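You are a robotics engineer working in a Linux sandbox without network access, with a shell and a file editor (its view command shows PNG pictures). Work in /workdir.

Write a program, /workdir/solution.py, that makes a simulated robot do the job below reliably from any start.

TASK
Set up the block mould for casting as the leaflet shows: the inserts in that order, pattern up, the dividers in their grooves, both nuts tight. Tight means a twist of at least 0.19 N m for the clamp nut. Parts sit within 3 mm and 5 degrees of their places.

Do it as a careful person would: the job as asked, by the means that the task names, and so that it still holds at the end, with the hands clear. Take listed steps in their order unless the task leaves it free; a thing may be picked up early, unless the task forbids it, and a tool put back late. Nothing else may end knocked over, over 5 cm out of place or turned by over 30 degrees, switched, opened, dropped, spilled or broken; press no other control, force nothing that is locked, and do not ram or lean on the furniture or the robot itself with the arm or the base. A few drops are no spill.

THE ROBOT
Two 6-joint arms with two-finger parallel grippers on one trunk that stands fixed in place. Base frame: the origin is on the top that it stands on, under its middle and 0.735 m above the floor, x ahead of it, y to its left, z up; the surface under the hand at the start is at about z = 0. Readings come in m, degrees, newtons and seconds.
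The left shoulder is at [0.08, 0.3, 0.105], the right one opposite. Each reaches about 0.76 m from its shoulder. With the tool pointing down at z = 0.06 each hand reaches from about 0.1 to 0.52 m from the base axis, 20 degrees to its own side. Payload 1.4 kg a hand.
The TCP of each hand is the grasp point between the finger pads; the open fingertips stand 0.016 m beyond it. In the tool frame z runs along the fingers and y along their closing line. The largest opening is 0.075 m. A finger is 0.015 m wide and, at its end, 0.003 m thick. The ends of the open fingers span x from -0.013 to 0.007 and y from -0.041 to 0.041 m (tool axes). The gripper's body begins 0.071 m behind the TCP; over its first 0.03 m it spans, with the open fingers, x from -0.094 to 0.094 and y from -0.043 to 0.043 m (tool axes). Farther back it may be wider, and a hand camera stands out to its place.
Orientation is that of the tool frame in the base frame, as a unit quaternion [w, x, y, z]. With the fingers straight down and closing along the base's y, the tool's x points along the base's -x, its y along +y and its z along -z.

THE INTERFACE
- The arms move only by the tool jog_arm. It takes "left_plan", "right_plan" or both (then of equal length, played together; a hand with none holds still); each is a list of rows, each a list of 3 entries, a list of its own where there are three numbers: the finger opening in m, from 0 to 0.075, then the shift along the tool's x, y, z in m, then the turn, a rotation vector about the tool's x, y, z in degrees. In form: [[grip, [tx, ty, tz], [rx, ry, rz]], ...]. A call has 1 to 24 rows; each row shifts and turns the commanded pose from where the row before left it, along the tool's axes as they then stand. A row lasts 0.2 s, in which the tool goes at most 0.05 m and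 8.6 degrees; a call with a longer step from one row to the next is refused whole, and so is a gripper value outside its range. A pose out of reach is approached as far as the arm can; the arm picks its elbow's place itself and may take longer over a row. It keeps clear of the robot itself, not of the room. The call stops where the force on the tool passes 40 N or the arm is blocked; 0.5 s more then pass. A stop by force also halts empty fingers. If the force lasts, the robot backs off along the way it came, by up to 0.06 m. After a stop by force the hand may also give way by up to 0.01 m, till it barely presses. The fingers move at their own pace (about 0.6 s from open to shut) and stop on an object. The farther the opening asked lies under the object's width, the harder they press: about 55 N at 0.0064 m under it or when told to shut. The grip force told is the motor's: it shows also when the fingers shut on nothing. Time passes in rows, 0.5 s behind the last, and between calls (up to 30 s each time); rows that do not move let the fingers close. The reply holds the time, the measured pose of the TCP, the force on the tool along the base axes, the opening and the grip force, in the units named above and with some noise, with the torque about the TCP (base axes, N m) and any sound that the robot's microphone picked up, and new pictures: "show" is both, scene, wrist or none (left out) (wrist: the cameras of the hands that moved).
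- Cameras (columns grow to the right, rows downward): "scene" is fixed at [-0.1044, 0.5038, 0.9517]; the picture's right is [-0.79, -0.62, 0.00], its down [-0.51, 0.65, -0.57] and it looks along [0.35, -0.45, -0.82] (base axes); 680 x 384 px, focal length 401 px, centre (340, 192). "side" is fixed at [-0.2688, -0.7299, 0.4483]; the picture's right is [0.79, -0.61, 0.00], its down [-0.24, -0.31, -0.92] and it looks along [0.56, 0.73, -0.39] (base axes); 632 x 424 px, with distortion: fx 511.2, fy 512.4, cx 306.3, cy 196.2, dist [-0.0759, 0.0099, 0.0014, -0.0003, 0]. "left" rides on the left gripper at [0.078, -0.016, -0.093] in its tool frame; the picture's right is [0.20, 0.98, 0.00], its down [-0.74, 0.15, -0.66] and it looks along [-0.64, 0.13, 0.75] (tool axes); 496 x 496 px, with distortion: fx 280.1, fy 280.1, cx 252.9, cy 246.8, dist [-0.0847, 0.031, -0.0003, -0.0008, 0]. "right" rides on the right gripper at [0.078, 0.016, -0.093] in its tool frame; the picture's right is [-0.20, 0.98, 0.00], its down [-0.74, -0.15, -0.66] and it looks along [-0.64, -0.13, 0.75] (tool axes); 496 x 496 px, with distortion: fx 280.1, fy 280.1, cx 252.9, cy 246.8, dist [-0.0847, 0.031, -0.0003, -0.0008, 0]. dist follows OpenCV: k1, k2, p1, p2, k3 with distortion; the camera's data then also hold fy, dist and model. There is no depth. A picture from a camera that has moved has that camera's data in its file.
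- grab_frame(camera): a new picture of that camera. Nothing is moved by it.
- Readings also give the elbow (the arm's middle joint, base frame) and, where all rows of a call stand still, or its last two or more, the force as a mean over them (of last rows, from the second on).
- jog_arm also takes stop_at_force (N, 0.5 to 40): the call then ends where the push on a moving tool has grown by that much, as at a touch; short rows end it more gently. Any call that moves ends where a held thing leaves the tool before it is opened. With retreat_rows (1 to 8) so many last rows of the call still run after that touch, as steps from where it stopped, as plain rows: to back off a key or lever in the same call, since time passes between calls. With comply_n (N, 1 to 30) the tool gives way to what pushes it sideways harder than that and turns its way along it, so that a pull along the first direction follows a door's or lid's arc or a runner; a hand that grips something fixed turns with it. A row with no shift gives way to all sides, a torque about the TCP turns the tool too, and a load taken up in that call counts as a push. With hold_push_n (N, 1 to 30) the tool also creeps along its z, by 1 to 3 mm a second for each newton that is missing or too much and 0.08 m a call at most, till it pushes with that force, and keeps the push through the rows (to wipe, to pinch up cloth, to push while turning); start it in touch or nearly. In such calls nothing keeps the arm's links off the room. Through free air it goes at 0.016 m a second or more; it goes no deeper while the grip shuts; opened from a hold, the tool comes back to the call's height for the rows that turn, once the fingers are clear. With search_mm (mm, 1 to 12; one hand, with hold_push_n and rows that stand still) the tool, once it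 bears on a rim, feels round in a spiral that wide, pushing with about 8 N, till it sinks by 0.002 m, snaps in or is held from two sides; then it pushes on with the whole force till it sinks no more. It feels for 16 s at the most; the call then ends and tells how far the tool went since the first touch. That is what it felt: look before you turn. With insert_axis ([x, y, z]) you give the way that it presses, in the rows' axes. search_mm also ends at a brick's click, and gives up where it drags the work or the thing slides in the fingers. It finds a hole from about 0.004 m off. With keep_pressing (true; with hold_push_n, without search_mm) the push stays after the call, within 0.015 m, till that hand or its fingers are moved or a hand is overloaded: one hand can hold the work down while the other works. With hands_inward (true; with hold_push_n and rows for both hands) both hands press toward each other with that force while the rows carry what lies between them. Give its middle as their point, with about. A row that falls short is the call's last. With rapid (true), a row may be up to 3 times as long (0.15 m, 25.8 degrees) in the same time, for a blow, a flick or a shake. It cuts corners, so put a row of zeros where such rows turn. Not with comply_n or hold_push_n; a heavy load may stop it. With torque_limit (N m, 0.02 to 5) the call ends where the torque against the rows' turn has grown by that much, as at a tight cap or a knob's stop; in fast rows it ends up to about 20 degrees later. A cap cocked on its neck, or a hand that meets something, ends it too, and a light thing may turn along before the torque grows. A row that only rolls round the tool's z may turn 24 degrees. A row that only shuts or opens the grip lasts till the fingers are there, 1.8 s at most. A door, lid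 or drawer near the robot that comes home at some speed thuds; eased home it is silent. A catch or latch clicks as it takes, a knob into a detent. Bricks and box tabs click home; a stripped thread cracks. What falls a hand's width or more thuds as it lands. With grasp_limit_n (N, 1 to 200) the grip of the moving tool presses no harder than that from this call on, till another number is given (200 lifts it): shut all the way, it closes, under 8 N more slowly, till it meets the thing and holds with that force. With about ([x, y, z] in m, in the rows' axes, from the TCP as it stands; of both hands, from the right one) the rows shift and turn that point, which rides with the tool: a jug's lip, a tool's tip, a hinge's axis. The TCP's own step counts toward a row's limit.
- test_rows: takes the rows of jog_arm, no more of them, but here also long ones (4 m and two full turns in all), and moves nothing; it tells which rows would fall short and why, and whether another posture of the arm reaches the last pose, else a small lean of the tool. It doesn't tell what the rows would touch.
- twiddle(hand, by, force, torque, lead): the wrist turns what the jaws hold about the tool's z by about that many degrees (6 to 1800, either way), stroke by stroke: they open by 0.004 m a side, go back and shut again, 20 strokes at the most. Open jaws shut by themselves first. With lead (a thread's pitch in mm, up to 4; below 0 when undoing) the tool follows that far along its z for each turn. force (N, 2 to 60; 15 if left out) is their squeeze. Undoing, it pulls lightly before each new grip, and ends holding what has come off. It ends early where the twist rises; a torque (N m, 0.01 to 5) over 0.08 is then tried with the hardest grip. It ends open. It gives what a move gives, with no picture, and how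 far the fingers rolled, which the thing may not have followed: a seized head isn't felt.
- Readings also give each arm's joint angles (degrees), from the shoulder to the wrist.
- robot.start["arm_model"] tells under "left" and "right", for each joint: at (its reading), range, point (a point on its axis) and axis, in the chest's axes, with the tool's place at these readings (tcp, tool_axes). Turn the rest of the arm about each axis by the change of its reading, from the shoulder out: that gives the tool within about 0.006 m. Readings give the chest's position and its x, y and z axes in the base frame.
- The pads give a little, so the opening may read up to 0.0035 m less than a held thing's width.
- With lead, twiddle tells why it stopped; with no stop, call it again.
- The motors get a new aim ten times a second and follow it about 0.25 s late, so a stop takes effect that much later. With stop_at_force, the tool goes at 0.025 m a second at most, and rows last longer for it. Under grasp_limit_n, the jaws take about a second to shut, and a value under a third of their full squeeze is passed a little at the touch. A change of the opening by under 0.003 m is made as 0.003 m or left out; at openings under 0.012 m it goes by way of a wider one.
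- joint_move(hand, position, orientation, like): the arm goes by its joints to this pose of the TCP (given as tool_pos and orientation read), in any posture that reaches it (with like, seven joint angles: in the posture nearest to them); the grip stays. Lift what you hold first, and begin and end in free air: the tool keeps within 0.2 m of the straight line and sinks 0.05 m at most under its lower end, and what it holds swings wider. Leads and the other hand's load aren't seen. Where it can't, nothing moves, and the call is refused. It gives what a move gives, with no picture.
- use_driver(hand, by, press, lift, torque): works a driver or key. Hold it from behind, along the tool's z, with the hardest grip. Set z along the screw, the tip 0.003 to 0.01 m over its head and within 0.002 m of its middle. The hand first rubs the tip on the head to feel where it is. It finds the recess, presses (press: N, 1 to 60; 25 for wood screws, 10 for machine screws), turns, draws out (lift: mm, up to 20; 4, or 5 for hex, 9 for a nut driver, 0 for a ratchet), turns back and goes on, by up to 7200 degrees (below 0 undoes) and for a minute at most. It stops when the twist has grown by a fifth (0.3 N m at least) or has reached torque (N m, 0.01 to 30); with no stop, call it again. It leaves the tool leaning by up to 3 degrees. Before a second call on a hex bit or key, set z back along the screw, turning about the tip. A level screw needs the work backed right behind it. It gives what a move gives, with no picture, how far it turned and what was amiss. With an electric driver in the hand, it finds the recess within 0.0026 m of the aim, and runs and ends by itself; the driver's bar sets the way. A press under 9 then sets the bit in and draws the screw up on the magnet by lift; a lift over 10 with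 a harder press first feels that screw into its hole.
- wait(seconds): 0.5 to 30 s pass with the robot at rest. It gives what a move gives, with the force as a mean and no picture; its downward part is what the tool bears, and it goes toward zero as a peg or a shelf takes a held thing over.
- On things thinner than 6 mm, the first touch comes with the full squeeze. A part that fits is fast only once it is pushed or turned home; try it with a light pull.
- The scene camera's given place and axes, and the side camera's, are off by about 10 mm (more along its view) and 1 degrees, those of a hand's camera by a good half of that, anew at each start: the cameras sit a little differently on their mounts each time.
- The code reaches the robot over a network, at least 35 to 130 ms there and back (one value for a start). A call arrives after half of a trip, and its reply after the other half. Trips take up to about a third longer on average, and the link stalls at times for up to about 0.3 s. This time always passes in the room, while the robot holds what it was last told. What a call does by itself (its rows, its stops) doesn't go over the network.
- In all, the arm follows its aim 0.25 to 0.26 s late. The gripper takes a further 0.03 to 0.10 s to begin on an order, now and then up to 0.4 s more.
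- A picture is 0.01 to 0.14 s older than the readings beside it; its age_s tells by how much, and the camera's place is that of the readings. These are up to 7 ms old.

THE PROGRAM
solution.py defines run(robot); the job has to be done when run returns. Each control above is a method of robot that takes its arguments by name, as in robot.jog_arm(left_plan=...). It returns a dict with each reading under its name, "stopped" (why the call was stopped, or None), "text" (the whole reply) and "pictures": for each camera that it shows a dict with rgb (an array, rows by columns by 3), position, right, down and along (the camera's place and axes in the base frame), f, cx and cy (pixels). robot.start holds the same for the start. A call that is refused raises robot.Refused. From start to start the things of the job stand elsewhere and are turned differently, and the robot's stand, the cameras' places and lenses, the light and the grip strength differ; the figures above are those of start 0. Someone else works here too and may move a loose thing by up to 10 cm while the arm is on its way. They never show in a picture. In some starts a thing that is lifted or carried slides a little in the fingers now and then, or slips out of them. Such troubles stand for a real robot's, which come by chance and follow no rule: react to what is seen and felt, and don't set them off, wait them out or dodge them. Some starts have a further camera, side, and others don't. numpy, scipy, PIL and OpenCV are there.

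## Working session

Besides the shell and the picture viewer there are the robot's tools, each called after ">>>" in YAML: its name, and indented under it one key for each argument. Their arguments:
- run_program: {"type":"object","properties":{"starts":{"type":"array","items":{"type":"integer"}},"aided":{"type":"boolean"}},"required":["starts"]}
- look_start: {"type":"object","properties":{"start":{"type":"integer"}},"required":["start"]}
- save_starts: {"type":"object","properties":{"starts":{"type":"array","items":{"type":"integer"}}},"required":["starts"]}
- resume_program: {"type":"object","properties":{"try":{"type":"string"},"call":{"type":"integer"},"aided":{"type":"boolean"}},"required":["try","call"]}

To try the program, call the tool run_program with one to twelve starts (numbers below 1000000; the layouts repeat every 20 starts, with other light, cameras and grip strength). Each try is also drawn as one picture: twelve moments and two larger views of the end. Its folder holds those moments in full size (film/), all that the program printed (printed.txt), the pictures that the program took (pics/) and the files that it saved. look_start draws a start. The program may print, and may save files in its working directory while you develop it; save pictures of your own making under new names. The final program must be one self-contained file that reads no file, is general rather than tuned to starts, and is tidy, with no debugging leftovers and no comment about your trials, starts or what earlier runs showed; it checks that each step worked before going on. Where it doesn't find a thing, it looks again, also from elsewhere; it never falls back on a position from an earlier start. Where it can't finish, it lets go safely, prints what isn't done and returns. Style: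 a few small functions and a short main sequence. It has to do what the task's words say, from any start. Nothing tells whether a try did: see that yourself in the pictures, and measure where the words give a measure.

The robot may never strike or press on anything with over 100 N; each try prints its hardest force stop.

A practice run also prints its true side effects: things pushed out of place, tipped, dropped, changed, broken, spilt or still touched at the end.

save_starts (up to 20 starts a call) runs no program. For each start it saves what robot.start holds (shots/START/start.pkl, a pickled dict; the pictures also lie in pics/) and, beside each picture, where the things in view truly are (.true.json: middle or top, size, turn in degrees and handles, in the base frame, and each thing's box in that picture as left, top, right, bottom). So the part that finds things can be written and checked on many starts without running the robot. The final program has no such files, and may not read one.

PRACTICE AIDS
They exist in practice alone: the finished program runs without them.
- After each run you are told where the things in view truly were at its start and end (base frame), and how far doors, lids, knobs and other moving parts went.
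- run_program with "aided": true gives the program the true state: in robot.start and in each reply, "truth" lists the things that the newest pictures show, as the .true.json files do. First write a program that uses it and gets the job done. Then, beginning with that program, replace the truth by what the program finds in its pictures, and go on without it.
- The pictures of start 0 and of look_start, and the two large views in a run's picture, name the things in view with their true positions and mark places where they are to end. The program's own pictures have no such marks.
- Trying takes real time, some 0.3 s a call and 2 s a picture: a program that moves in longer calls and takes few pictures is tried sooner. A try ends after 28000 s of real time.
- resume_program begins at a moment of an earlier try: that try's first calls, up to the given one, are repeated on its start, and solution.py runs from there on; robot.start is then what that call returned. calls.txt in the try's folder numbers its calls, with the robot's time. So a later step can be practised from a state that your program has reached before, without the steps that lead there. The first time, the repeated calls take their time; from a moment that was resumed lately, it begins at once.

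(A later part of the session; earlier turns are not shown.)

>>> run_program:
  starts: [34,44,53,57,59,41,51,52,42,46,47,55]
  aided: true

```text
start 34: the program ran to its end; ended at 1295 s after 1049 calls; force stops 0; side effects: none; picture: runs/029_start34/film.png
truly, at the start (base frame, m): flower insert middle [0.176, 0.491, 0.019], turned -179.0 degrees; pyramid insert middle [0.15, 0.338, 0.014], turned 93.0 degrees; ring insert middle [0.203, 0.051, 0.019], turned 122.0 degrees; grooved rail middle [0.316, 0.39, 0.029], turned 39.0 degrees; clamp bar middle [0.38, -0.24, 0.021], turned -91.0 degrees; grooved rail middle [0.497, 0.377, 0.029], turned 91.0 degrees; clamp bar middle [0.44, -0.24, 0.021], turned -89.0 degrees; divider middle [0.26, -0.155, 0.029], turned -90.0 degrees; divider middle [0.26, -0.2, 0.029], turned -90.0 degrees; divider middle [0.26, -0.245, 0.029], turned -90.0 degrees; divider middle [0.26, -0.29, 0.029], turned -90.0 degrees; clamp nut middle [0.201, -0.379, 0.017], turned 77.0 degrees; clamp nut middle [0.294, -0.399, 0.012], turned -42.0 degrees; mould base middle [0.33, 0.06, 0.045], turned -90.0 degrees; block mould work board middle [0.35, 0.06, 0.011], turned -90.0 degrees; leaflet middle [0.657, 0.094, 0.133], turned -90.0 degrees
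truly, at the end (base frame, m): flower insert middle [0.331, 0.117, 0.027], turned 0.0 degrees; pyramid insert middle [0.331, 0.06, 0.027], turned -90.0 degrees; ring insert middle [0.331, 0.004, 0.027], turned 90.0 degrees; grooved rail middle [0.294, 0.061, 0.042], turned -90.0 degrees; clamp bar middle [0.368, 0.06, 0.066], turned -90.0 degrees; grooved rail middle [0.367, 0.06, 0.042], turned 90.0 degrees; clamp bar middle [0.293, 0.061, 0.066], turned -90.0 degrees; divider middle [0.332, 0.145, 0.042], turned -90.0 degrees; divider middle [0.331, 0.088, 0.042], turned -90.0 degrees; divider middle [0.331, 0.033, 0.042], turned -90.0 degrees; divider middle [0.33, -0.023, 0.042], turned -90.0 degrees; clamp nut middle [0.293, 0.061, 0.078], turned 154.0 degrees; clamp nut middle [0.369, 0.061, 0.078], turned 13.0 degrees
The mould is set up.

start 44: the program ran to its end; ended at 1465 s after 870 calls; force stops 0; side effects: none; picture: runs/029_start44/film.png
truly, at the start (base frame, m): flower insert middle [0.215, 0.085, 0.017], turned 64.0 degrees; pyramid insert middle [0.27, 0.285, 0.019], turned 101.0 degrees; ring insert middle [0.308, 0.15, 0.019], turned -151.0 degrees; grooved rail middle [0.409, 0.276, 0.029], turned 81.0 degrees; clamp bar middle [0.43, -0.39, 0.021], turned -91.0 degrees; grooved rail middle [0.51, 0.222, 0.029], turned 76.0 degrees; clamp bar middle [0.49, -0.39, 0.021], turned -89.0 degrees; divider middle [0.31, -0.305, 0.029], turned -90.0 degrees; divider middle [0.31, -0.35, 0.029], turned -90.0 degrees; divider middle [0.31, -0.395, 0.029], turned -90.0 degrees; divider middle [0.31, -0.44, 0.029], turned -90.0 degrees; clamp nut middle [0.186, -0.466, 0.008], turned -102.0 degrees; clamp nut middle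 [0.579, -0.393, 0.017], turned -4.0 degrees; mould base middle [0.38, -0.09, 0.045], turned -90.0 degrees; block mould work board middle [0.4, -0.09, 0.011], turned -90.0 degrees
truly, at the end (base frame, m): flower insert middle [0.38, -0.033, 0.027], turned -90.0 degrees; pyramid insert middle [0.38, -0.09, 0.027], turned 180.0 degrees; ring insert middle [0.38, -0.146, 0.027], turned -90.0 degrees; grooved rail middle [0.416, -0.091, 0.042], turned 90.0 degrees; clamp bar middle [0.342, -0.09, 0.066], turned 90.0 degrees; grooved rail middle [0.343, -0.09, 0.042], turned -90.0 degrees; clamp bar middle [0.417, -0.09, 0.066], turned 90.0 degrees; divider middle [0.379, -0.062, 0.042], turned -90.0 degrees; divider middle [0.38, -0.118, 0.042], turned -90.0 degrees; divider middle [0.38, -0.175, 0.042], turned -90.0 degrees; divider middle [0.38, -0.006, 0.042], turned -90.0 degrees; clamp nut middle [0.341, -0.09, 0.078], turned 100.0 degrees; clamp nut middle [0.417, -0.09, 0.078], turned -23.0 degrees
The mould is set up.

start 53: the program ran to its end; ended at 1344 s after 779 calls; force stops 0; side effects: none; picture: runs/029_start53/film.png
truly, at the start (base frame, m): flower insert middle [0.326, 0.351, 0.019], turned -14.0 degrees; pyramid insert middle [0.203, 0.249, 0.015], turned 180.0 degrees; ring insert middle [0.273, 0.263, 0.019], turned -82.0 degrees; grooved rail middle [0.419, 0.394, 0.029], turned 96.0 degrees; clamp bar middle [0.43, -0.24, 0.021], turned -91.0 degrees; grooved rail middle [0.549, 0.3, 0.029], turned 75.0 degrees; clamp bar middle [0.49, -0.24, 0.021], turned -89.0 degrees; divider middle [0.31, -0.155, 0.029], turned -90.0 degrees; divider middle [0.31, -0.2, 0.029], turned -90.0 degrees; divider middle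 [0.31, -0.245, 0.029], turned -90.0 degrees; divider middle [0.31, -0.29, 0.029], turned -90.0 degrees; clamp nut middle [0.32, -0.374, 0.017], turned 125.0 degrees; clamp nut middle [0.383, -0.36, 0.017], turned 58.0 degrees; mould base middle [0.38, 0.06, 0.045], turned -90.0 degrees; block mould work board middle [0.4, 0.06, 0.011], turned -90.0 degrees; leaflet middle [0.716, 0.102, 0.133], turned -90.0 degrees
truly, at the end (base frame, m): flower insert middle [0.381, 0.117, 0.027], turned -180.0 degrees; pyramid insert middle [0.381, 0.061, 0.027], turned -180.0 degrees; ring insert middle [0.381, 0.004, 0.027], turned -90.0 degrees; grooved rail middle [0.417, 0.06, 0.042], turned 90.0 degrees; clamp bar middle [0.418, 0.06, 0.066], turned -90.0 degrees; grooved rail middle [0.344, 0.06, 0.042], turned -90.0 degrees; clamp bar middle [0.342, 0.06, 0.066], turned -90.0 degrees; divider middle [0.381, 0.145, 0.042], turned -90.0 degrees; divider middle [0.38, 0.089, 0.042], turned -90.0 degrees; divider middle [0.381, -0.024, 0.042], turned -90.0 degrees; divider middle [0.381, 0.033, 0.042], turned -90.0 degrees; clamp nut middle [0.342, 0.061, 0.078], turned 120.0 degrees; clamp nut middle [0.418, 0.061, 0.078], turned 23.0 degrees; flower cast middle [0.175, 0.465, -0.216], turned -90.0 degrees; slim leaf cast middle [0.195, -0.355, -0.216], turned 2.0 degrees; beaded border cast middle [0.18, 0.335, -0.216], turned 2.0 degrees
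The mould is set up.

start 57: the program ran to its end; ended at 1314 s after 806 calls; force stops 0; side effects: none; picture: runs/029_start57/film.png
truly, at the start (base frame, m): flower insert middle [0.252, 0.23, 0.019], turned -20.0 degrees; pyramid insert middle [0.316, 0.46, 0.019], turned 58.0 degrees; ring insert middle [0.156, 0.481, 0.01], turned -8.0 degrees; grooved rail middle [0.402, 0.405, 0.029], turned -89.0 degrees; clamp bar middle [0.43, -0.19, 0.021], turned -91.0 degrees; grooved rail middle [0.454, 0.516, 0.029], turned -97.0 degrees; clamp bar middle [0.49, -0.19, 0.021], turned -89.0 degrees; divider middle [0.31, -0.105, 0.029], turned -90.0 degrees; divider middle [0.31, -0.15, 0.029], turned -90.0 degrees; divider middle [0.31, -0.195, 0.029], turned -90.0 degrees; divider middle [0.31, -0.24, 0.029], turned -90.0 degrees; clamp nut middle [0.247, -0.309, 0.017], turned -136.0 degrees; clamp nut middle [0.362, -0.338, 0.017], turned -15.0 degrees; mould base middle [0.38, 0.11, 0.045], turned -90.0 degrees; block mould work board middle [0.4, 0.11, 0.011], turned -90.0 degrees; leaflet middle [0.703, 0.128, 0.133], turned -91.0 degrees
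truly, at the end (base frame, m): flower insert middle [0.381, 0.167, 0.027], turned -90.0 degrees; pyramid insert middle [0.381, 0.111, 0.027], turned 0.0 degrees; ring insert middle [0.381, 0.054, 0.027], turned -90.0 degrees; grooved rail middle [0.344, 0.11, 0.042], turned -90.0 degrees; clamp bar middle [0.343, 0.11, 0.066], turned -90.0 degrees; grooved rail middle [0.417, 0.11, 0.042], turned 90.0 degrees; clamp bar middle [0.419, 0.111, 0.066], turned -90.0 degrees; divider middle [0.381, 0.195, 0.042], turned -90.0 degrees; divider middle [0.381, 0.139, 0.042], turned -90.0 degrees; divider middle [0.381, 0.083, 0.042], turned -90.0 degrees; divider middle [0.381, 0.026, 0.042], turned -90.0 degrees; clamp nut middle [0.418, 0.11, 0.078], turned -157.0 degrees; clamp nut middle [0.342, 0.111, 0.078], turned -88.0 degrees; mould base middle [0.38, 0.111, 0.045], turned -90.0 degrees
The mould is set up.

start 59: the program ran to its end; ended at 1258 s after 770 calls; force stops 0; side effects: none; picture: runs/029_start59/film.png
truly, at the start (base frame, m): flower insert middle [0.259, 0.256, 0.019], turned 99.0 degrees; pyramid insert middle [0.333, 0.341, 0.019], turned 173.0 degrees; ring insert middle [0.125, 0.092, 0.01], turned 170.0 degrees; grooved rail middle [0.417, 0.248, 0.029], turned 73.0 degrees; clamp bar middle [0.43, -0.39, 0.021], turned -91.0 degrees; grooved rail middle [0.533, 0.209, 0.029], turned 116.0 degrees; clamp bar middle [0.49, -0.39, 0.021], turned -89.0 degrees; divider middle [0.31, -0.305, 0.029], turned -90.0 degrees; divider middle [0.31, -0.35, 0.029], turned -90.0 degrees; divider middle [0.31, -0.395, 0.029], turned -90.0 degrees; divider middle [0.31, -0.44, 0.029], turned -90.0 degrees; clamp nut middle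 [0.318, -0.509, 0.017], turned -58.0 degrees; clamp nut middle [0.374, -0.394, 0.017], turned -42.0 degrees; block mould work board middle [0.4, -0.09, 0.011], turned -90.0 degrees; mould base middle [0.38, -0.09, 0.045], turned -90.0 degrees; leaflet middle [0.714, -0.106, 0.133], turned -90.0 degrees
truly, at the end (base frame, m): flower insert middle [0.38, -0.034, 0.027], turned 90.0 degrees; pyramid insert middle [0.38, -0.09, 0.027], turned -180.0 degrees; ring insert middle [0.38, -0.146, 0.027], turned 90.0 degrees; grooved rail middle [0.343, -0.091, 0.042], turned -90.0 degrees; clamp bar middle [0.342, -0.09, 0.066], turned 90.0 degrees; grooved rail middle [0.416, -0.091, 0.042], turned 90.0 degrees; clamp bar middle [0.417, -0.091, 0.066], turned 90.0 degrees; divider middle [0.38, -0.062, 0.042], turned -90.0 degrees; divider middle [0.38, -0.175, 0.042], turned -90.0 degrees; divider middle [0.379, -0.118, 0.042], turned -90.0 degrees; divider middle [0.38, -0.006, 0.042], turned -90.0 degrees; clamp nut middle [0.342, -0.09, 0.078], turned 160.0 degrees; clamp nut middle [0.418, -0.09, 0.078], turned -78.0 degrees
The mould is set up.

start 41: the program ran to its end; ended at 1394 s after 802 calls; force stops 0; side effects: none; picture: runs/029_start41/film.png
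truly, at the start (base frame, m): flower insert middle [0.246, 0.635, 0.019], turned -19.0 degrees; pyramid insert middle [0.142, 0.534, 0.01], turned -73.0 degrees; ring insert middle [0.264, 0.25, 0.019], turned 15.0 degrees; grooved rail middle [0.544, 0.554, 0.029], turned -98.0 degrees; clamp bar middle [0.43, -0.09, 0.021], turned -91.0 degrees; grooved rail middle [0.385, 0.502, 0.029], turned 86.0 degrees; clamp bar middle [0.49, -0.09, 0.021], turned -89.0 degrees; divider middle [0.31, -0.005, 0.029], turned -90.0 degrees; divider middle [0.31, -0.05, 0.029], turned -90.0 degrees; divider middle [0.31, -0.095, 0.029], turned -90.0 degrees; divider middle [0.31, -0.14, 0.029], turned -90.0 degrees; clamp nut middle [0.242, -0.176, 0.017], turned -152.0 degrees; clamp nut middle [0.342, -0.238, 0.017], turned 124.0 degrees; mould base middle [0.38, 0.21, 0.045], turned -90.0 degrees; block mould work board middle [0.4, 0.21, 0.011], turned -90.0 degrees; leaflet middle [0.701, 0.168, 0.133], turned -87.0 degrees
truly, at the end (base frame, m): flower insert middle [0.38, 0.266, 0.027], turned -180.0 degrees; pyramid insert middle [0.38, 0.21, 0.027], turned -90.0 degrees; ring insert middle [0.38, 0.154, 0.027], turned 0.0 degrees; grooved rail middle [0.416, 0.21, 0.042], turned 90.0 degrees; clamp bar middle [0.342, 0.211, 0.066], turned -90.0 degrees; grooved rail middle [0.343, 0.21, 0.042], turned -90.0 degrees; clamp bar middle [0.419, 0.211, 0.066], turned -90.0 degrees; divider middle [0.38, 0.294, 0.042], turned -90.0 degrees; divider middle [0.38, 0.238, 0.042], turned -90.0 degrees; divider middle [0.38, 0.182, 0.042], turned -90.0 degrees; divider middle [0.379, 0.126, 0.042], turned -89.0 degrees; clamp nut middle [0.342, 0.21, 0.078], turned 85.0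 degrees; clamp nut middle [0.418, 0.21, 0.078], turned 27.0 degrees; mould base middle [0.38, 0.21, 0.045], turned -90.0 degrees; block mould work board middle [0.4, 0.21, 0.011], turned -90.0 degrees
The mould is set up.

start 51: the program ran to its end; ended at 1299 s after 829 calls; force stops 0; side effects: none; picture: runs/029_start51/film.png
truly, at the start (base frame, m): flower insert middle [0.212, 0.293, 0.017], turned -98.0 degrees; pyramid insert middle [0.305, 0.227, 0.019], turned 155.0 degrees; ring insert middle [0.239, 0.094, 0.019], turned -100.0 degrees; grooved rail middle [0.402, 0.205, 0.029], turned -89.0 degrees; clamp bar middle [0.43, -0.39, 0.021], turned -91.0 degrees; grooved rail middle [0.523, 0.264, 0.029], turned 65.0 degrees; clamp bar middle [0.49, -0.39, 0.021], turned -89.0 degrees; divider middle [0.31, -0.305, 0.029], turned -90.0 degrees; divider middle [0.31, -0.35, 0.029], turned -90.0 degrees; divider middle [0.31, -0.395, 0.029], turned -90.0 degrees; divider middle [0.31, -0.44, 0.029], turned -90.0 degrees; clamp nut middle [0.094, -0.475, 0.008], turned -157.0 degrees; clamp nut middle [0.381, -0.397, 0.017], turned -166.0 degrees; block mould work board middle [0.4, -0.09, 0.011], turned -90.0 degrees; mould base middle [0.38, -0.09, 0.045], turned -90.0 degrees; leaflet middle [0.702, -0.098, 0.133], turned -91.0 degrees
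truly, at the end (base frame, m): flower insert middle [0.379, -0.035, 0.027], turned -90.0 degrees; pyramid insert middle [0.378, -0.09, 0.027], turned -180.0 degrees; ring insert middle [0.378, -0.146, 0.027], turned -90.0 degrees; grooved rail middle [0.342, -0.091, 0.042], turned -90.0 degrees; clamp bar middle [0.341, -0.091, 0.066], turned 90.0 degrees; grooved rail middle [0.415, -0.09, 0.042], turned 90.0 degrees; clamp bar middle [0.416, -0.091, 0.066], turned 90.0 degrees; divider middle [0.379, -0.174, 0.042], turned -90.0 degrees; divider middle [0.379, -0.062, 0.042], turned -90.0 degrees; divider middle [0.379, -0.006, 0.042], turned -90.0 degrees; divider middle [0.379, -0.118, 0.042], turned -90.0 degrees; clamp nut middle [0.34, -0.09, 0.078], turned 64.0 degrees; clamp nut middle [0.416, -0.09, 0.078], turned 140.0 degrees
The mould is set up.

start 52: the program ran to its end; ended at 1486 s after 873 calls; force stops 0; side effects: none; picture: runs/029_start52/film.png
truly, at the start (base frame, m): flower insert middle [0.216, 0.362, 0.018], turned -37.0 degrees; pyramid insert middle [0.207, 0.279, 0.016], turned -11.0 degrees; ring insert middle [0.192, 0.189, 0.014], turned 137.0 degrees; grooved rail middle [0.378, 0.376, 0.029], turned 100.0 degrees; clamp bar middle [0.43, -0.34, 0.021], turned -91.0 degrees; grooved rail middle [0.568, 0.246, 0.029], turned 22.0 degrees; clamp bar middle [0.49, -0.34, 0.021], turned -89.0 degrees; divider middle [0.31, -0.255, 0.029], turned -90.0 degrees; divider middle [0.31, -0.3, 0.029], turned -90.0 degrees; divider middle [0.31, -0.345, 0.029], turned -90.0 degrees; divider middle [0.31, -0.39, 0.029], turned -90.0 degrees; clamp nut middle [0.282, -0.151, 0.017], turned -95.0 degrees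; clamp nut middle [0.364, -0.499, 0.011], turned 59.0 degrees; block mould work board middle [0.4, -0.04, 0.011], turned -90.0 degrees; mould base middle [0.38, -0.04, 0.045], turned -90.0 degrees; leaflet middle [0.7, -0.057, 0.133], turned -92.0 degrees
truly, at the end (base frame, m): flower insert middle [0.381, 0.016, 0.027], turned -90.0 degrees; pyramid insert middle [0.381, -0.04, 0.027], turned 90.0 degrees; ring insert middle [0.381, -0.096, 0.027], turned 180.0 degrees; grooved rail middle [0.417, -0.04, 0.042], turned 90.0 degrees; clamp bar middle [0.342, -0.041, 0.066], turned -90.0 degrees; grooved rail middle [0.344, -0.04, 0.042], turned -90.0 degrees; clamp bar middle [0.419, -0.04, 0.066], turned 90.0 degrees; divider middle [0.379, -0.069, 0.042], turned -90.0 degrees; divider middle [0.381, -0.012, 0.042], turned -90.0 degrees; divider middle [0.379, -0.125, 0.042], turned -90.0 degrees; divider middle [0.38, 0.044, 0.042], turned -90.0 degrees; clamp nut middle [0.378, -0.023, 0.048], turned 180.0 degrees; clamp nut middle [0.418, -0.04, 0.078], turned -177.0 degrees
Stopped: no nut was found. Not done: nut.

start 42: the program ran to its end; ended at 1156 s after 705 calls; force stops 0; side effects: none; picture: runs/029_start42/film.png
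truly, at the start (base frame, m): flower insert middle [0.163, 0.191, 0.01], turned -86.0 degrees; pyramid insert middle [0.227, 0.343, 0.019], turned -43.0 degrees; ring insert middle [0.216, 0.429, 0.018], turned -146.0 degrees; grooved rail middle [0.405, 0.275, 0.029], turned -104.0 degrees; clamp bar middle [0.43, -0.29, 0.021], turned -91.0 degrees; grooved rail middle [0.561, 0.309, 0.029], turned -101.0 degrees; clamp bar middle [0.49, -0.29, 0.021], turned -89.0 degrees; divider middle [0.31, -0.205, 0.029], turned -90.0 degrees; divider middle [0.31, -0.25, 0.029], turned -90.0 degrees; divider middle [0.31, -0.295, 0.029], turned -90.0 degrees; divider middle [0.31, -0.34, 0.029], turned -90.0 degrees; clamp nut middle [0.222, -0.371, 0.017], turned -88.0 degrees; clamp nut middle [0.342, -0.4, 0.017], turned -90.0 degrees; mould base middle [0.38, 0.01, 0.045], turned -90.0 degrees; block mould work board middle [0.4, 0.01, 0.011], turned -90.0 degrees; leaflet middle [0.705, 0.01, 0.133], turned -90.0 degrees
truly, at the end (base frame, m): flower insert middle [0.381, 0.067, 0.027], turned 180.0 degrees; pyramid insert middle [0.38, 0.011, 0.027], turned -90.0 degrees; ring insert middle [0.381, -0.045, 0.027], turned 90.0 degrees; grooved rail middle [0.417, 0.011, 0.042], turned 90.0 degrees; clamp bar middle [0.43, -0.29, 0.021], turned -91.0 degrees; grooved rail middle [0.499, 0.231, 0.02], turned -94.0 degrees; clamp bar middle [0.49, -0.29, 0.021], turned -89.0 degrees; divider middle [0.31, -0.205, 0.029], turned -90.0 degrees; divider middle [0.31, -0.25, 0.029], turned -90.0 degrees; divider middle [0.31, -0.295, 0.029], turned -90.0 degrees; divider middle [0.31, -0.34, 0.029], turned -90.0 degrees; clamp nut middle [0.222, -0.371, 0.017],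 turned -88.0 degrees; clamp nut middle [0.342, -0.4, 0.017], turned -90.0 degrees
Stopped: the rail could not be placed. Not done: rail, divider, divider, divider, divider, clamp bar, clamp bar, nut, nut.

start 46: the program ran to its end; ended at 2238 s after 1259 calls; force stops 0; side effects: none; picture: runs/029_start46/film.png
truly, at the start (base frame, m): flower insert middle [0.263, 0.05, 0.019], turned 117.0 degrees; pyramid insert middle [0.127, 0.111, 0.01], turned -106.0 degrees; ring insert middle [0.217, 0.312, 0.018], turned 162.0 degrees; grooved rail middle [0.558, 0.231, 0.029], turned -95.0 degrees; clamp bar middle [0.43, -0.39, 0.021], turned -91.0 degrees; grooved rail middle [0.488, 0.155, 0.029], turned 88.0 degrees; clamp bar middle [0.49, -0.39, 0.021], turned -89.0 degrees; divider middle [0.31, -0.305, 0.029], turned -90.0 degrees; divider middle [0.31, -0.35, 0.029], turned -90.0 degrees; divider middle [0.31, -0.395, 0.029], turned -90.0 degrees; divider middle [0.31, -0.44, 0.029], turned -90.0 degrees; clamp nut middle [0.306, -0.257, 0.017], turned 5.0 degrees; clamp nut middle [0.367, -0.339, 0.017], turned -97.0 degrees; block mould work board middle [0.4, -0.09, 0.011], turned -90.0 degrees; mould base middle [0.38, -0.09, 0.045], turned -90.0 degrees; leaflet middle [0.698, -0.129, 0.133], turned -89.0 degrees
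truly, at the end (base frame, m): flower insert middle [0.381, -0.034, 0.027], turned 0.0 degrees; pyramid insert middle [0.381, -0.09, 0.027], turned 180.0 degrees; ring insert middle [0.381, -0.146, 0.027], turned 180.0 degrees; grooved rail middle [0.344, -0.09, 0.042], turned -90.0 degrees; clamp bar middle [0.343, -0.09, 0.066], turned 90.0 degrees; grooved rail middle [0.417, -0.09, 0.042], turned 90.0 degrees; clamp bar middle [0.419, -0.091, 0.066], turned 90.0 degrees; divider middle [0.38, -0.174, 0.042], turned -90.0 degrees; divider middle [0.381, -0.118, 0.042], turned -90.0 degrees; divider middle [0.381, -0.062, 0.042], turned -90.0 degrees; divider middle [0.382, -0.006, 0.042], turned -90.0 degrees; clamp nut middle [0.384, -0.081, 0.044], turned 110.0 degrees; clamp nut middle [0.419, -0.09, 0.078], turned -77.0 degrees
Stopped: the nut could not be placed. Not done: nut.

start 47: the program ran to its end; ended at 4807 s after 4140 calls; force stops 0; side effects: none; picture: runs/029_start47/film.png
truly, at the start (base frame, m): flower insert middle [0.228, 0.5, 0.019], turned 36.0 degrees; pyramid insert middle [0.167, 0.325, 0.018], turned 155.0 degrees; ring insert middle [0.199, 0.125, 0.019], turned 173.0 degrees; grooved rail middle [0.333, 0.451, 0.029], turned -104.0 degrees; clamp bar middle [0.38, -0.14, 0.021], turned -91.0 degrees; grooved rail middle [0.498, 0.492, 0.029], turned 90.0 degrees; clamp bar middle [0.44, -0.14, 0.021], turned -89.0 degrees; divider middle [0.26, -0.055, 0.029], turned -90.0 degrees; divider middle [0.26, -0.1, 0.029], turned -90.0 degrees; divider middle [0.26, -0.145, 0.029], turned -90.0 degrees; divider middle [0.26, -0.19, 0.029], turned -90.0 degrees; clamp nut middle [0.092, 0.04, 0.008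], turned -4.0 degrees; clamp nut middle [0.399, -0.302, 0.011], turned 177.0 degrees; mould base middle [0.33, 0.16, 0.045], turned -90.0 degrees; block mould work board middle [0.35, 0.16, 0.011], turned -90.0 degrees; leaflet middle [0.648, 0.065, 0.133], turned -89.0 degrees
truly, at the end (base frame, m): flower insert middle [0.331, 0.219, 0.027], turned -90.0 degrees; pyramid insert middle [0.331, 0.163, 0.027], turned -180.0 degrees; ring insert middle [0.331, 0.107, 0.027], turned 90.0 degrees; grooved rail middle [0.367, 0.162, 0.042], turned 90.0 degrees; clamp bar middle [0.369, 0.163, 0.066], turned -90.0 degrees; grooved rail middle [0.294, 0.162, 0.042], turned -90.0 degrees; clamp bar middle [0.293, 0.162, 0.066], turned -90.0 degrees; divider middle [0.331, 0.246, 0.042], turned -90.0 degrees; divider middle [0.33, 0.19, 0.042], turned -90.0 degrees; divider middle [0.331, 0.134, 0.042], turned -90.0 degrees; divider middle [0.331, 0.078, 0.042], turned -91.0 degrees; clamp nut middle [0.358, 0.135, 0.082], turned -16.0 degrees; clamp nut middle [0.368, 0.162, 0.078], turned -66.0 degrees; mould base middle [0.33, 0.162, 0.045], turned -90.0 degrees; block mould work board middle [0.349, 0.161, 0.011], turned -90.0 degrees
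Stopped: the nut could not be tightened. Not done: nut, nut.

start 55: the program ran to its end; ended at 1297 s after 742 calls; force stops 0; side effects: none; picture: runs/029_start55/film.png
truly, at the start (base frame, m): flower insert middle [0.327, 0.254, 0.019], turned 32.0 degrees; pyramid insert middle [0.226, 0.339, 0.019], turned 80.0 degrees; ring insert middle [0.245, -0.106, 0.019], turned -124.0 degrees; grooved rail middle [0.402, 0.255, 0.029], turned -89.0 degrees; clamp bar middle [0.43, -0.34, 0.021], turned -91.0 degrees; grooved rail middle [0.514, 0.199, 0.029], turned 130.0 degrees; clamp bar middle [0.49, -0.34, 0.021], turned -89.0 degrees; divider middle [0.31, -0.255, 0.029], turned -90.0 degrees; divider middle [0.31, -0.3, 0.029], turned -90.0 degrees; divider middle [0.31, -0.345, 0.029], turned -90.0 degrees; divider middle [0.31, -0.39, 0.029], turned -90.0 degrees; clamp nut middle [0.223, -0.513, 0.013], turned 6.0 degrees; clamp nut middle [0.447, -0.486, 0.017], turned -76.0 degrees; block mould work board middle [0.4, -0.04, 0.011], turned -90.0 degrees; mould base middle [0.38, -0.04, 0.045], turned -90.0 degrees; leaflet middle [0.707, -0.075, 0.133], turned -90.0 degrees
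truly, at the end (base frame, m): flower insert middle [0.38, 0.016, 0.027], turned -90.0 degrees; pyramid insert middle [0.38, -0.04, 0.027], turned 0.0 degrees; ring insert middle [0.38, -0.096, 0.027], turned 0.0 degrees; grooved rail middle [0.343, -0.04, 0.042], turned -90.0 degrees; clamp bar middle [0.342, -0.041, 0.066], turned -90.0 degrees; grooved rail middle [0.416, -0.04, 0.042], turned 90.0 degrees; clamp bar middle [0.417, -0.04, 0.066], turned 90.0 degrees; divider middle [0.38, -0.012, 0.042], turned -90.0 degrees; divider middle [0.379, -0.124, 0.042], turned -90.0 degrees; divider middle [0.38, -0.069, 0.042], turned -90.0 degrees; divider middle [0.38, 0.044, 0.042], turned -90.0 degrees; clamp nut middle [0.341, -0.04, 0.078], turned 104.0 degrees; clamp nut middle [0.417, -0.041, 0.078], turned -169.0 degrees
The mould is set up.
```

```bash
cd /workdir; cp -r src bak/src_029; cat lg.sh; grep -c . runs/029_*/log.txt; for s in 52 46; do echo == $s; W=170 ./lg.sh 029_start$s 'CHECKPOINT 12' 'PLAN|inspect|pick|closed|held|off|down|nut |RETRY|RESULT|TROUBLE|SOUND|SWEEP|CHECK' 40; done
```

```text
#!/bin/bash
# lg.sh run from-regex grep-regex lines
sed -n "/${2:-PLAN}/,\$p" runs/$1/log.txt | grep -E "${3:-.}" | sed -E 's/ +/ /g; s/\[ /\[/g; s/ \]/\]/g; s/([0-9]\.[0-9])[0-9]+( |\]|$)/\1\2/g; s/ \+- .*//' | cut -c1-${W:-130} | head -${4:-60}
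runs/029_start34/log.txt:1287
runs/029_start41/log.txt:1491
runs/029_start42/log.txt:1452
runs/029_start44/log.txt:1291
runs/029_start46/log.txt:3947
runs/029_start47/log.txt:3376
runs/029_start51/log.txt:1284
runs/029_start52/log.txt:1934
runs/029_start53/log.txt:1284
runs/029_start55/log.txt:1230
runs/029_start57/log.txt:1297
runs/029_start59/log.txt:1263
== 52
CHECKPOINT 12 nut call 684 t 1157.5
PLAN nut (True, 'right', array([0.65, -2.41, 20.5 , -142.8 , 109.58, 0.]), array([344.03, -35.17, 69.5 , 0. , 0. , 47.6]))
 v151 nut n53 0.7 [-0.6 -1.9 1.5 3.3 1.2 -0.]
 v151 nut n56 0.8 [-0.5 -2.0 1.7 3.2 1.2 0.]
 v151 nut n40 0.6 [1.0 0.2 0.1 0.4 -0. 0.0]
 v151 nut n33 0.4 [0.8 0.1 -0.1 -0.6 -1.0 0.]
 v151 nut n40 0.5 [0.3 -0.1 -0.7 -2.7 -1.4 0.0]
 v151 nut n51 0.7 [0.0 0.3 -0.2 0.2 -0.1 0.]
 v151 nut n58 0.8 [-0. -0.0 0.1 0.2 0.1 0.]
 v151 nut n49 0.6 [-0.3 -0.1 0.2 0.5 -0.2 -0.]
 v151 nut n38 0.7 [-0.4 0.5 0.3 -1.1 0.0 -0.0]
 v151 nut n38 0.7 [-0.0 0.8 0.6 0.3 -0.1 -0.]
 v151 nut n32 0.7 [-0.0 0.5 0.4 -0.2 -0.3 -0.]
 v151 nut n53 0.7 [2.9 -6.7 1.1 1.8 1.0 0.1]
 v151 nut n56 0.8 [-4.5 -0.7 1.1 1.7 -3.4 0.1]
 v151 nut n56 0.7 [-2.7 1. 1.7 -0.1 -1.8 0.4]
 v151 nut n52 0.7 [-0.7 6.0 0.8 -3.5 -1.9 -0.1]
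 v151 nut n37 0.5 [0.4 -0.8 1.5 0.2 -0.8 -0.3]
 v151 nut n45 0.5 [1.7 -2.4 0.2 -10.1 -16.2 -0.0]
 v151 nut n47 0.5 [0.9 -2.4 0.6 -0.7 -0.1 -0.0]
 v151 nut n48 0.7 [-1.2 4.6 1.5 -6.2 -7.3 -0.3]
 v151 nut n44 0.5 [0.0 -0.2 -2.3 1.0 -0.8 0.2]
 v151 nut n51 0.6 [-1.9 -2.1 0.1 15.2 -25.0 1.0]
 v151 nut n41 0.4 [-0.0 0.4 -2.0 -2. 0.8 0.4]
 v151 nut n37 0.5 [-0.4 -0.4 -0.4 -5.1 -16.3 0.7]
 inspect v151 fit 0.8 [0.8] tilt 4 [-1. -2. 2. 3. 1. 0.] TRUE [-0.6 0.9 -2.] tilt 0
 v152 nut n51 0.7 [0.3 -0.4 0.3 0.4 -0.1 -0.]
 v152 nut n37 0.5 [1.1 0.2 -0.0 0.2 -0.2 0.0]
 v152 nut n29 0.4 [1.0 -0.0 -0.0 -0.1 -0.4 0.0]
 v152 nut n31 0.4 [0.2 0.1 -0.5 -1.3 -1.3 0.]
 v152 nut n50 0.7 [-0.0 0.4 -0.5 0.2 -0.2 0.]
 v152 nut n51 0.7 [0.0 -0.0 0.1 0.1 -0.0 -0.]
 v152 nut n51 0.7 [-0.3 -0.1 -0.1 -0.1 -0.1 -0.]
 v152 nut n40 0.6 [-0.5 0.3 0.3 -2.3 0.6 0.]
 v152 nut n38 0.7 [-0.1 0.6 0.5 -0.4 -0.1 -0.]
 v152 nut n28 0.5 [-0.3 0.7 1.0 0.9 -0.1 0.]
 pick v152 fit 0.7 [] tilt 4 [-0. 2. -3. 0. -0. -0.] TRUE [0.7 -0.2 1.2] tilt 0
 closed 25.3 53.7 [-0.9 0. 0.4 0. -0.0 -0.]
 v153 nut n34 0.6 [-0.3 -0.1 -0.3 -0.0 -0.1 0.]
 v153 nut n34 0.6 [-0.1 -0.0 -0.7 -0.0 -0.0 0.]
== 46
CHECKPOINT 12 nut call 645 t 1055.7
PLAN nut (True, 'right', array([-2.5, 0. , 20.5, 0. , 180. , 0.]), array([328.19, -86.88, 69.5 , 0. , 0. , 147.1]))
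 v143 nut n52 0.7 [1.8 -1.9 -3.6 -2.1 2.0 0.0]
 v143 nut n42 0.6 [1.4 -1.8 -3.1 -1.7 2.3 0.0]
 v143 nut n21 0.2 [-0.3 -0.2 -0.2 0.5 0.0 -0.]
 v143 nut n27 0.3 [-0.4 -0.0 -0.4 1.6 1.5 0.]
 v143 nut n33 0.4 [-0.4 0.0 -0.7 1.3 2.4 0.]
 v143 nut n38 0.5 [0.3 0.0 -0.4 -0.4 1.2 0.]
 v143 nut n45 0.7 [0.1 -0.0 -0.2 -0.4 0.5 0.]
 v143 nut n40 0.7 [0.2 -0.1 0.2 0.3 0.3 -0.]
 v143 nut n36 0.7 [0.4 -0.1 0.7 0.5 -0.7 -0.]
 v143 nut n28 0.6 [0.5 -0.7 0.7 0.5 -1.2 -0.]
 v143 nut n0 0.0 [0. 0. 0. 0. 0. 0.]
 v143 nut n54 0.7 [1.6 -0.6 -4.0 -0.5 1.8 1.4]
 v143 nut n42 0.7 [0.8 -0.5 -4.3 2.9 -1.7 3.4]
 v143 nut n51 0.7 [0.4 0.2 -4.3 -1.2 -1.2 -0.9]
 v143 nut n46 0.7 [1.2 -0.6 -3.4 -3.2 2. -1.8]
 v143 nut n32 0.3 [-0.3 -1.5 2.1 -0.1 -0.7 -4.0]
 v143 nut n37 0.5 [-0.3 -1.7 -2.6 20.1 -16.5 -3.2]
 v143 nut n36 0.4 [-0.3 -1.2 -4.5 0.2 0.6 0.1]
 v143 nut n26 0.3 [1.8 -1.1 0.2 5.6 -11.7 -3.8]
 v143 nut n24 0.3 [1.8 0.2 -2.8 -0.4 -0.6 0.1]
 v143 nut n31 0.4 [1.7 -0.3 -1.8 -7.1 -14.6 0.0]
 v143 nut n34 0.4 [1.5 -0.2 -3.2 1.5 -0.4 -1.1]
 v143 nut n40 0.4 [1.2 0.7 -1.7 9.6 21.6 0.2]
 inspect v143 fit 0.8 [0.8] tilt 3 [4. -3. -7. -2. 2. 0.] TRUE [1.5 4.8 6.5] tilt 0
 v144 nut n39 0.7 [-0.3 -0.6 -0.0 1.2 0.1 0.]
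 v144 nut n27 0.3 [-0.7 0.3 -0.6 1.3 0.5 -0.]
 v144 nut n34 0.4 [-0.9 0.5 -1.0 1.9 1.8 0.]
 v144 nut n35 0.4 [0.0 -0.0 -0.8 -0.6 2.2 0.]
 v144 nut n43 0.6 [-0.5 0.0 -0.3 -0.6 -1.4 -0.]
 v144 nut n38 0.7 [0.0 0.0 0.0 0.5 0.0 0.]
 v144 nut n35 0.6 [0.0 0.0 0.6 0.2 -1.7 0.]
 v144 nut n28 0.6 [0.1 -0.7 0.6 -0.4 -2.0 -0.]
 v144 nut n0 0.0 [0. 0. 0. 0. 0. 0.]
 v144 nut n0 0.0 [0. 0. 0. 0. 0. 0.]
 pick v144 fit 0.8 [] tilt 1 [-0. -0. -0. 2. 0. 0.] TRUE [2.1 4.6 6.6] tilt 0
 closed 25.7 58.6 [-0.4 0. 1.3 0. -0.0 0.]
 v145 nut n28 0.5 [0.5 -0.1 -0.4 -0.0 0.0 0.]
 v145 nut n40 0.7 [3.1 -0.1 -3.6 0.0 2.4 0.]
```

```bash
cd /workdir; for s in 52 46; do echo == $s; W=170 ./lg.sh 029_start$s 'CHECKPOINT 12' '^ *(PLAN|inspect|pick|closed|held|off|down|nut |RETRY|RESULT|TROUBLE|SOUND|SWEEP|CHECK)' 34; done
```

```text
== 52
CHECKPOINT 12 nut call 684 t 1157.5
PLAN nut (True, 'right', array([0.65, -2.41, 20.5 , -142.8 , 109.58, 0.]), array([344.03, -35.17, 69.5 , 0. , 0. , 47.6]))
 inspect v151 fit 0.8 [0.8] tilt 4 [-1. -2. 2. 3. 1. 0.] TRUE [-0.6 0.9 -2.] tilt 0
 pick v152 fit 0.7 [] tilt 4 [-0. 2. -3. 0. -0. -0.] TRUE [0.7 -0.2 1.2] tilt 0
 closed 25.3 53.7 [-0.9 0. 0.4 0. -0.0 -0.]
 held fit 0.5 0.5 v153 b0/2 1 [-1.2 -0.1 0.0 -0.0 -0.2 0.] TRUE [0.2 -0.8 0.3] tilt 0
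 held fit 0.6 0.5 v154 b0/2 1 [-1.2 -0.2 0.4 0.0 0.4 0.0] TRUE [0.8 -0.9 1.8] tilt 3
 off [0.1 -0.1 7.7 0.1 -0.0 -0.4] 2.3
 held fit 0.5 0.5 v155 b0/2 1 [-1.3 -0.3 0.4 -0.0 0.5 0.0] TRUE [1.9 -0.7 2.4] tilt 3
 off [-0.8 1.6 -0.9 -0.8 0.1 -0.4] 1.9
 held fit 0.5 0.5 v156 b0/2 1 [-1.2 -0.2 0.4 0. 0.3 0.0] TRUE [1.5 -0.7 3.2] tilt 3
 off [-1.2 0.9 -0.6 1.0 -0.1 0.4] 1.6
 held fit 0.6 0.5 v157 b0/2 1 [-1.4 -0.2 0.3 0.0 0.3 0.] TRUE [1.5 -1.2 2.5] tilt 4
 off [-0.2 -0.9 0.9 -0.3 0.0 -0.1] 1.0
 down 0 [-0.9 -1.6 10.4 -0.1 0.1 -0.1] [1.3, 2.6, -0.2]
 down 0 [0.5 -0.9 8.9 -0.1 -0.6 -0.3] [1.1, 0.3, 3.7]
 held fit 0.6 0.6 v158 b0/2 1 [-1.5 -0.3 0.1 -0.0 1.2 0.0] TRUE [1. -0.9 2.3] tilt 4
 nut True [0.7 -0.8 9.2 -0.8 -0.8 -0.1]
RESULT nut v159 0.0 0.0 proud -6.6 [0.8 -0.4 -6.7 -0.8 -0.2 0.] TRUE [36. 17. -36.] tilt 90
TROUBLE the nut is not in its place TRUE [35.2 16.7 -29.2] tilt 90
RESULT nut v162 0.1 0.2 proud 8.7 [0.9 -0.4 8.3 1.1 1.1 0.] TRUE [36. 17. -36.] tilt 90
== 46
CHECKPOINT 12 nut call 645 t 1055.7
PLAN nut (True, 'right', array([-2.5, 0. , 20.5, 0. , 180. , 0.]), array([328.19, -86.88, 69.5 , 0. , 0. , 147.1]))
 inspect v143 fit 0.8 [0.8] tilt 3 [4. -3. -7. -2. 2. 0.] TRUE [1.5 4.8 6.5] tilt 0
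 pick v144 fit 0.8 [] tilt 1 [-0. -0. -0. 2. 0. 0.] TRUE [2.1 4.6 6.6] tilt 0
 closed 25.7 58.6 [-0.4 0. 1.3 0. -0.0 0.]
 held fit 0.8 0.8 v145 b1/2 0 [2.3 -0.1 -2.4 0.0 2.3 0.] TRUE [2.6 1. 2.7] tilt 1
 held fit 0.5 0.6 v146 b0/3 1 [0.1 -0.0 1.0 0. -0.0 0.] TRUE [3.9 -2.4 3.7] tilt 3
 off [1.6 1.5 4.8 0.7 -2.0 -0.4] 2.7
 held fit 0.6 0.6 v147 b1/3 1 [2.3 -0.2 -2.3 -0.0 2.5 -0.0] TRUE [1.1 -1.1 0.5] tilt 1
 off [-1.0 -0.5 4.0 0.1 2.4 0.3] 1.7
 held fit 0.5 0.6 v148 b0/3 1 [-0.1 -0.1 0.9 -0. 0.0 0.] TRUE [3.5 -2.3 3.7] tilt 3
 off [3.1 0.1 -3.1 0.0 -2.5 -0.1] 3.3
 held fit 0.6 0.6 v149 b1/3 1 [2.1 -0.1 -2.3 -0. 2.7 -0.0] TRUE [1.1 -0.9 0.8] tilt 1
 off [-2.5 0.0 2.7 0.1 2.4 0.0] 2.7
 down 0 [-0.7 1.5 10.8 0.1 0.1 0.0] [-0.7, -0.7, 0.7]
 down 0 [-0.8 0.0 10.4 -0.5 0.3 0.0] [-1.2, 0.4, 5.2]
 held fit 0.5 0.6 v150 b0/3 1 [-0.2 -0.0 0.9 -0.0 0.4 0.] TRUE [3.8 -2.1 3.9] tilt 3
 nut True [1.9 0.7 7.6 -0.5 -2.0 -0.1]
RESULT nut v151 0.0 0.0 proud -8.8 [-0.7 0.1 -9.0 0.0 -1.1 -0.] TRUE [42. 8. -40.] tilt 0
TROUBLE the nut is not in its place TRUE [41.3 8.5 -30.9] tilt 0
RESULT nut v154 0.0 0.0 proud 0.8 [0.3 -0.1 0.7 -0.2 -0.1 0.] TRUE [42. 8. -40.] tilt 0
PLAN nut (False, 'right', array([2.41, 0.65, 20.5 , 178.46, 23.49, -0.]), array([243.27, -142.67, 9.5 , -0. , -0. , -92.8]))
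 inspect v157 fit 0.0 [] tilt 44 [0. 0. 0. -0. -0. -0.] TRUE [-3. -4.7 -5.6] tilt 0
TROUBLE the nut is not where it was TRUE [-3. -4.7 -5.6] tilt 0
PLAN nut (False, 'right', array([3.93, 3.93, 19.01, 156.63, 64.88, -29.0]), array([246.3 , -82.75, 9.5 , 0. , 0. , 177.1]))
 inspect v160 fit 0.1 [] tilt 1 [-2. 1. 2. -1. -1. 0.] TRUE [-1.4 -0. 2.3] tilt 0
TROUBLE the nut is not where it was TRUE [-1.2 -2.5 3.9] tilt 0
PLAN nut (False, 'right', array([-4.81, 2.78, 19.01, 41.29, 154.1 , -7.6]), array([246.3 , -82.75, 9.5 , 0. , 0. , 87.1]))
 inspect v165 fit 0.2 [] tilt 0 [0. -2. 1. -0. -1. -0.] TRUE [-0.9 1.4 2.1] tilt 0
TROUBLE the nut is not where it was TRUE [-0.8 -0.6 2.6] tilt 0
PLAN nut (False, 'left', array([-6.09, 1.63, 18.39, 150.09, -19.76, 83.2]), array([246.65, -24.19, 12.5 , -5.2 , 21.59, 26.7]))
 inspect v206 fit 0.4 [] tilt 82 [5. -3. -3. -3. -2. 0.] TRUE [0.1 5.7 2.9] tilt 0
TROUBLE the nut is not where it was TRUE [2.2 2.2 -2.2] tilt 0
PLAN nut (False, 'left', array([-2.26, 0.6 , 20.54, 168.77, -22.22, 45.2]), array([250.72, 34.58, 12.5 , -10.96, 20.14, 56.3]))
```

```bash
cd /workdir; grep CHECKPOINT runs/029_start47/log.txt | tail -3; W=170 ./lg.sh 029_start47 'CHECKPOINT 11' '^ *(PLAN|inspect|pick|closed|held|off|down|nut |RETRY|RESULT|TROUBLE|SOUND|SWEEP|CHECK|stroke|wrench)' 75
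```

```text
CHECKPOINT 9 divider call 492 t 730.9
CHECKPOINT 10 clamp bar call 528 t 804.9
CHECKPOINT 11 clamp bar call 589 t 916.8
CHECKPOINT 11 clamp bar call 589 t 916.8
PLAN nut (True, 'left', array([0.6 , -2.26, 20.54, -93.91, -122.39, -25.1]), array([372.82, 153.04, 69.5 , 0. , 0. , 161.2]))
 inspect v127 fit 0.9 [0.9] tilt 5 [0. -3. -3. -2. -2. -0.] TRUE [1.7 2.7 3.3] tilt 0
 pick v128 fit 0.8 [] tilt 7 [1. -1. -1. -1. -1. -0.] TRUE [1.3 1.5 4.2] tilt 0
 closed 25.8 58.2 [-2.9 0. 2.1 0. -0.8 0.]
 held fit 0.7 0.7 v129 b0/2 0 [-3.1 0.3 1.9 -0. -0.9 -0.0] TRUE [0.3 0.9 4.2] tilt 2
 held fit 0.7 0.7 v130 b0/2 1 [-3.0 0.3 1.8 -0. -0.8 -0.0] TRUE [1.3 -1.8 5.4] tilt 6
 off [0.3 -4.1 3.1 -1.7 -0.3 0.3] 4.3
 held fit 0.7 0.7 v131 b0/2 1 [-3.1 0.3 1.8 0. -0.8 -0.0] TRUE [0.9 -2.2 5.9] tilt 6
 off [0.2 -1.3 -4.3 -0.8 -0.1 -0.1] 1.8
 held fit 0.7 0.7 v132 b0/2 1 [-3.0 0.3 1.8 0.0 -0.6 -0.0] TRUE [0.7 -1.9 5.] tilt 7
 off [0.0 -0.9 -1.5 0. -0.2 0.1] 1.0
 held fit 0.7 0.7 v133 b0/2 1 [-3.0 0.3 1.8 0.0 -0.6 -0.0] TRUE [1.3 -2.1 5.8] tilt 7
 off [-0.6 -0.3 0.7 -0.0 0.1 -0.1] 0.8
 down 0 [0.6 0.5 10.7 0.0 -0.0 0.0] [0.5, -0.2, -0.1]
 down 0 [1.0 1.1 6.3 0.0 -0.2 0.0] [0.1, 0.1, 1.5]
 down 0 [0.6 1.4 6.2 0.0 0.3 -0.2] [-0.4, 0.1, 3.1]
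 held fit 0.7 0.7 v134 b0/2 1 [-2.8 0.3 2.1 -0.0 -3.9 -0.0] TRUE [1. -2.7 6.2] tilt 7
 nut True [1.0 0.1 6.2 -3.0 -0.6 -0.0]
RESULT nut v135 0.0 0.0 proud 0.3 [-1.2 -0.0 0.2 0.0 -0.0 0.] TRUE [-7. -19. -2.] tilt 90
TROUBLE the nut is not in its place TRUE [-8.2 -18.8 -2.2] tilt 90
RESULT nut v138 0.0 0.0 proud -14.2 [-2.3 0.5 -14.4 -0.2 -1.1 -0.] TRUE [-7. -19. -2.] tilt 90
PLAN nut (True, 'left', array([-8.57, 0. , 15.22, 0. , 129. , 0.]), array([372.82, 153.04, 69.5 , 0. , 0. , 11.2]))
 inspect v142 fit 0.7 [0.5] tilt 94 [5. 1. 5. -4. 2. -0.] TRUE [2.3 0.4 6.2] tilt 90
 pick v143 fit 0.6 [] tilt 94 [15. -2. -4. -1. 0. 0.] TRUE [1. 5.2 21.3] tilt 90
TROUBLE the fingers met something TRUE [1. 5.2 22.3] tilt 90
PLAN nut (True, 'left', array([-8.57, 0. , 15.22, 0. , 129. , 0.]), array([372.82, 153.04, 69.5 , 0. , 0. , 11.2]))
 inspect v146 fit 0.5 [0.5] tilt 87 [5. 0. 0. 3. -3. 0.] TRUE [1.6 0.9 3.5] tilt 90
 pick v147 fit 0.5 [] tilt 87 [12. -0. -0. -1. 0. 0.] TRUE [1. 0.6 15.2] tilt 90
TROUBLE the fingers met something TRUE [1. 0.6 15.2] tilt 90
PLAN nut (True, 'right', array([-7.61, 2.04, 16.52, 18.04, 137.02, -6.9]), array([372.82, 153.04, 69.5 , 0. , 0. , 86.2]))
 inspect v150 fit 0.9 [0.8] tilt 45 [2. -3. -0. 2. -1. -0.] TRUE [2.6 1.1 1.7] tilt 43
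 pick v151 fit 0.8 [] tilt 45 [5. -1. -0. 1. -1. -0.] TRUE [2.2 4.7 5.6] tilt 43
 closed 24.4 58.1 [-0.4 -0. 1.1 -0. 0.0 0.]
 held fit 0.8 0.9 v152 b0/2 0 [-0.0 -0.0 0.5 0.0 -0.4 -0.0] TRUE [1. 4.2 4.6] tilt 43
 held fit 0.5 0.4 v153 b0/2 1 [-0.6 -0.0 1.1 -0.0 -0.3 0.0] TRUE [-1. -4.7 1.3] tilt 1
 off [-0.4 -1.9 4.1 0.1 0.7 -0.0] 2.3
 held fit 0.5 0.5 v154 b0/2 1 [-0.5 0.0 0.9 -0. -0.9 0.] TRUE [-0.6 -5.1 0.3] tilt 1
 off [-0.8 -0.6 -0.8 0.0 -0.6 -0.2] 1.1
 held fit 0.5 0.4 v155 b0/2 1 [-0.4 -0.0 0.9 -0.0 -0.7 0.0] TRUE [-0.5 -4.1 0.5] tilt 0
 off [-1.9 0.5 1.9 0.3 0.3 -0.0] 2.1
 held fit 0.5 0.5 v156 b1/2 1 [16.8 -0. 6.0 0. 2.0 -0.] TRUE [2.2 5.2 16.3] tilt 1
 off [-9.5 2.2 -11.7 0.6 2.6 0.1] 10.4
 down 0 [1.6 0.1 7.6 -0.0 -0.0 0.1] [-1.1, -0.5, -1.0]
 down 0 [2.2 -0.5 6.2 -0.3 -0.3 -0.0] [0.8, 0.0, 0.0]
 held fit 0.4 0.0 v157 b0/3 1 [-0.3 -0.0 0.8 0.0 -1.0 -0.0] TRUE [-1.5 -4.2 0.7] tilt 4
 nut True [10.6 -3.6 21.8 -1.1 -3.2 -0.0]
RETRY nut TRUE [2. 6. 22.5] tilt 4
 held fit 0.5 0.5 v158 b0/2 1 [-0.1 -0.1 0.5 0.0 -1.0 -0.0] TRUE [-0.8 -4. 0.7] tilt 1
 held fit 0.5 0.5 v159 b0/2 1 [0.1 -0.1 0.2 0.0 -1.0 -0.0] TRUE [-0.7 -3.6 0.7] tilt 1
 off [1.8 -1.4 13.8 -0.1 -0.8 0.1] 4.7
 held fit 0.4 0.4 v160 b0/2 1 [-0.0 -0.0 0.5 0.0 -0.8 -0.] TRUE [-0.4 -4.4 0.2] tilt 1
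 off [-0.4 -0.0 1.2 0.1 0.0 -0.0] 0.6
 down 0 [1.8 -0.4 15.1 -0.0 -0.2 -0.] [0.8, 0.7, 0.1]
 down 0 [3.4 -0.6 11.2 -0.2 -0.5 0.1] [1.3, 1.1, 0.2]
 down 0 [3.9 -1.2 10.3 -0.4 -0.8 -0.0] [0.9, 0.7, -0.1]
 held fit 0.6 0.0 v161 b0/2 1 [-0.1 0.0 0.5 0.0 -1.4 -0.0] TRUE [-0.9 -4.8 0.5] tilt 2
 nut True [3.9 -0. 10. -0.6 -1.3 0.0]
RETRY nut TRUE [-1. -1. 10.5] tilt 2
 held fit 0.5 0.5 v162 b0/2 1 [-0.1 0.0 0.6 0.0 -1.1 -0.0] TRUE [-0.9 -4. 0.7] tilt 1
 held fit 0.5 0.5 v163 b0/2 1 [-0.2 -0.0 0.7 0.0 -1.1 -0.0] TRUE [-1. -4. 0.7] tilt 1
 off [3.7 1.1 12.8 -0.1 -0.3 0.2] 5.5
 held fit 0.5 0.4 v164 b0/2 1 [-0.0 -0.0 0.5 0. -1.3 -0.] TRUE [-1.1 -4.6 0.6] tilt 0
 off [-1.6 -0.0 -1.1 0. 0.0 -0.2] 1.7
 held fit 0.4 0.3 v165 b0/2 1 [0.0 -0.0 0.5 0. -1.5 -0.] TRUE [-1. -4.1 0.6] tilt 0
 off [0.8 0.0 -0.0 -0.0 -0.2 0.0] 0.8
 down 0 [2.5 0.1 13.0 -0.0 -0.3 0.1] [1.1, 0.8, -0.9]
 down 0 [3.4 -0.3 11.4 -0.3 -0.7 0.0] [1.8, 2.0, 2.3]
 down 1 [3.9 -0.3 10.4 -0.4 -0.9 0.2] [-0.8, -0.2, 0.0]
 held fit 0.5 0.5 v166 b0/2 1 [-1.9 -0. 0.1 -0. 6.6 0.] TRUE [-0.5 -4.5 0.] tilt 1
 nut True [0.5 -1.3 11.5 1.4 6.8 0.]
RETRY nut TRUE [1. -3. 11.5] tilt 1
 held fit 0.5 0.4 v167 b0/2 1 [0.0 -0.0 0.4 0.0 -1.2 -0.0] TRUE [-0.5 -4.1 0.5] tilt 7
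 held fit 0.6 0.6 v168 b1/2 1 [13.8 0.0 5.1 0.0 14.6 -0.0] TRUE [1.7 3.9 16.1] tilt 7
 off [-11.7 4.9 -11.4 2.5 8.5 -0.0] 13.4
```

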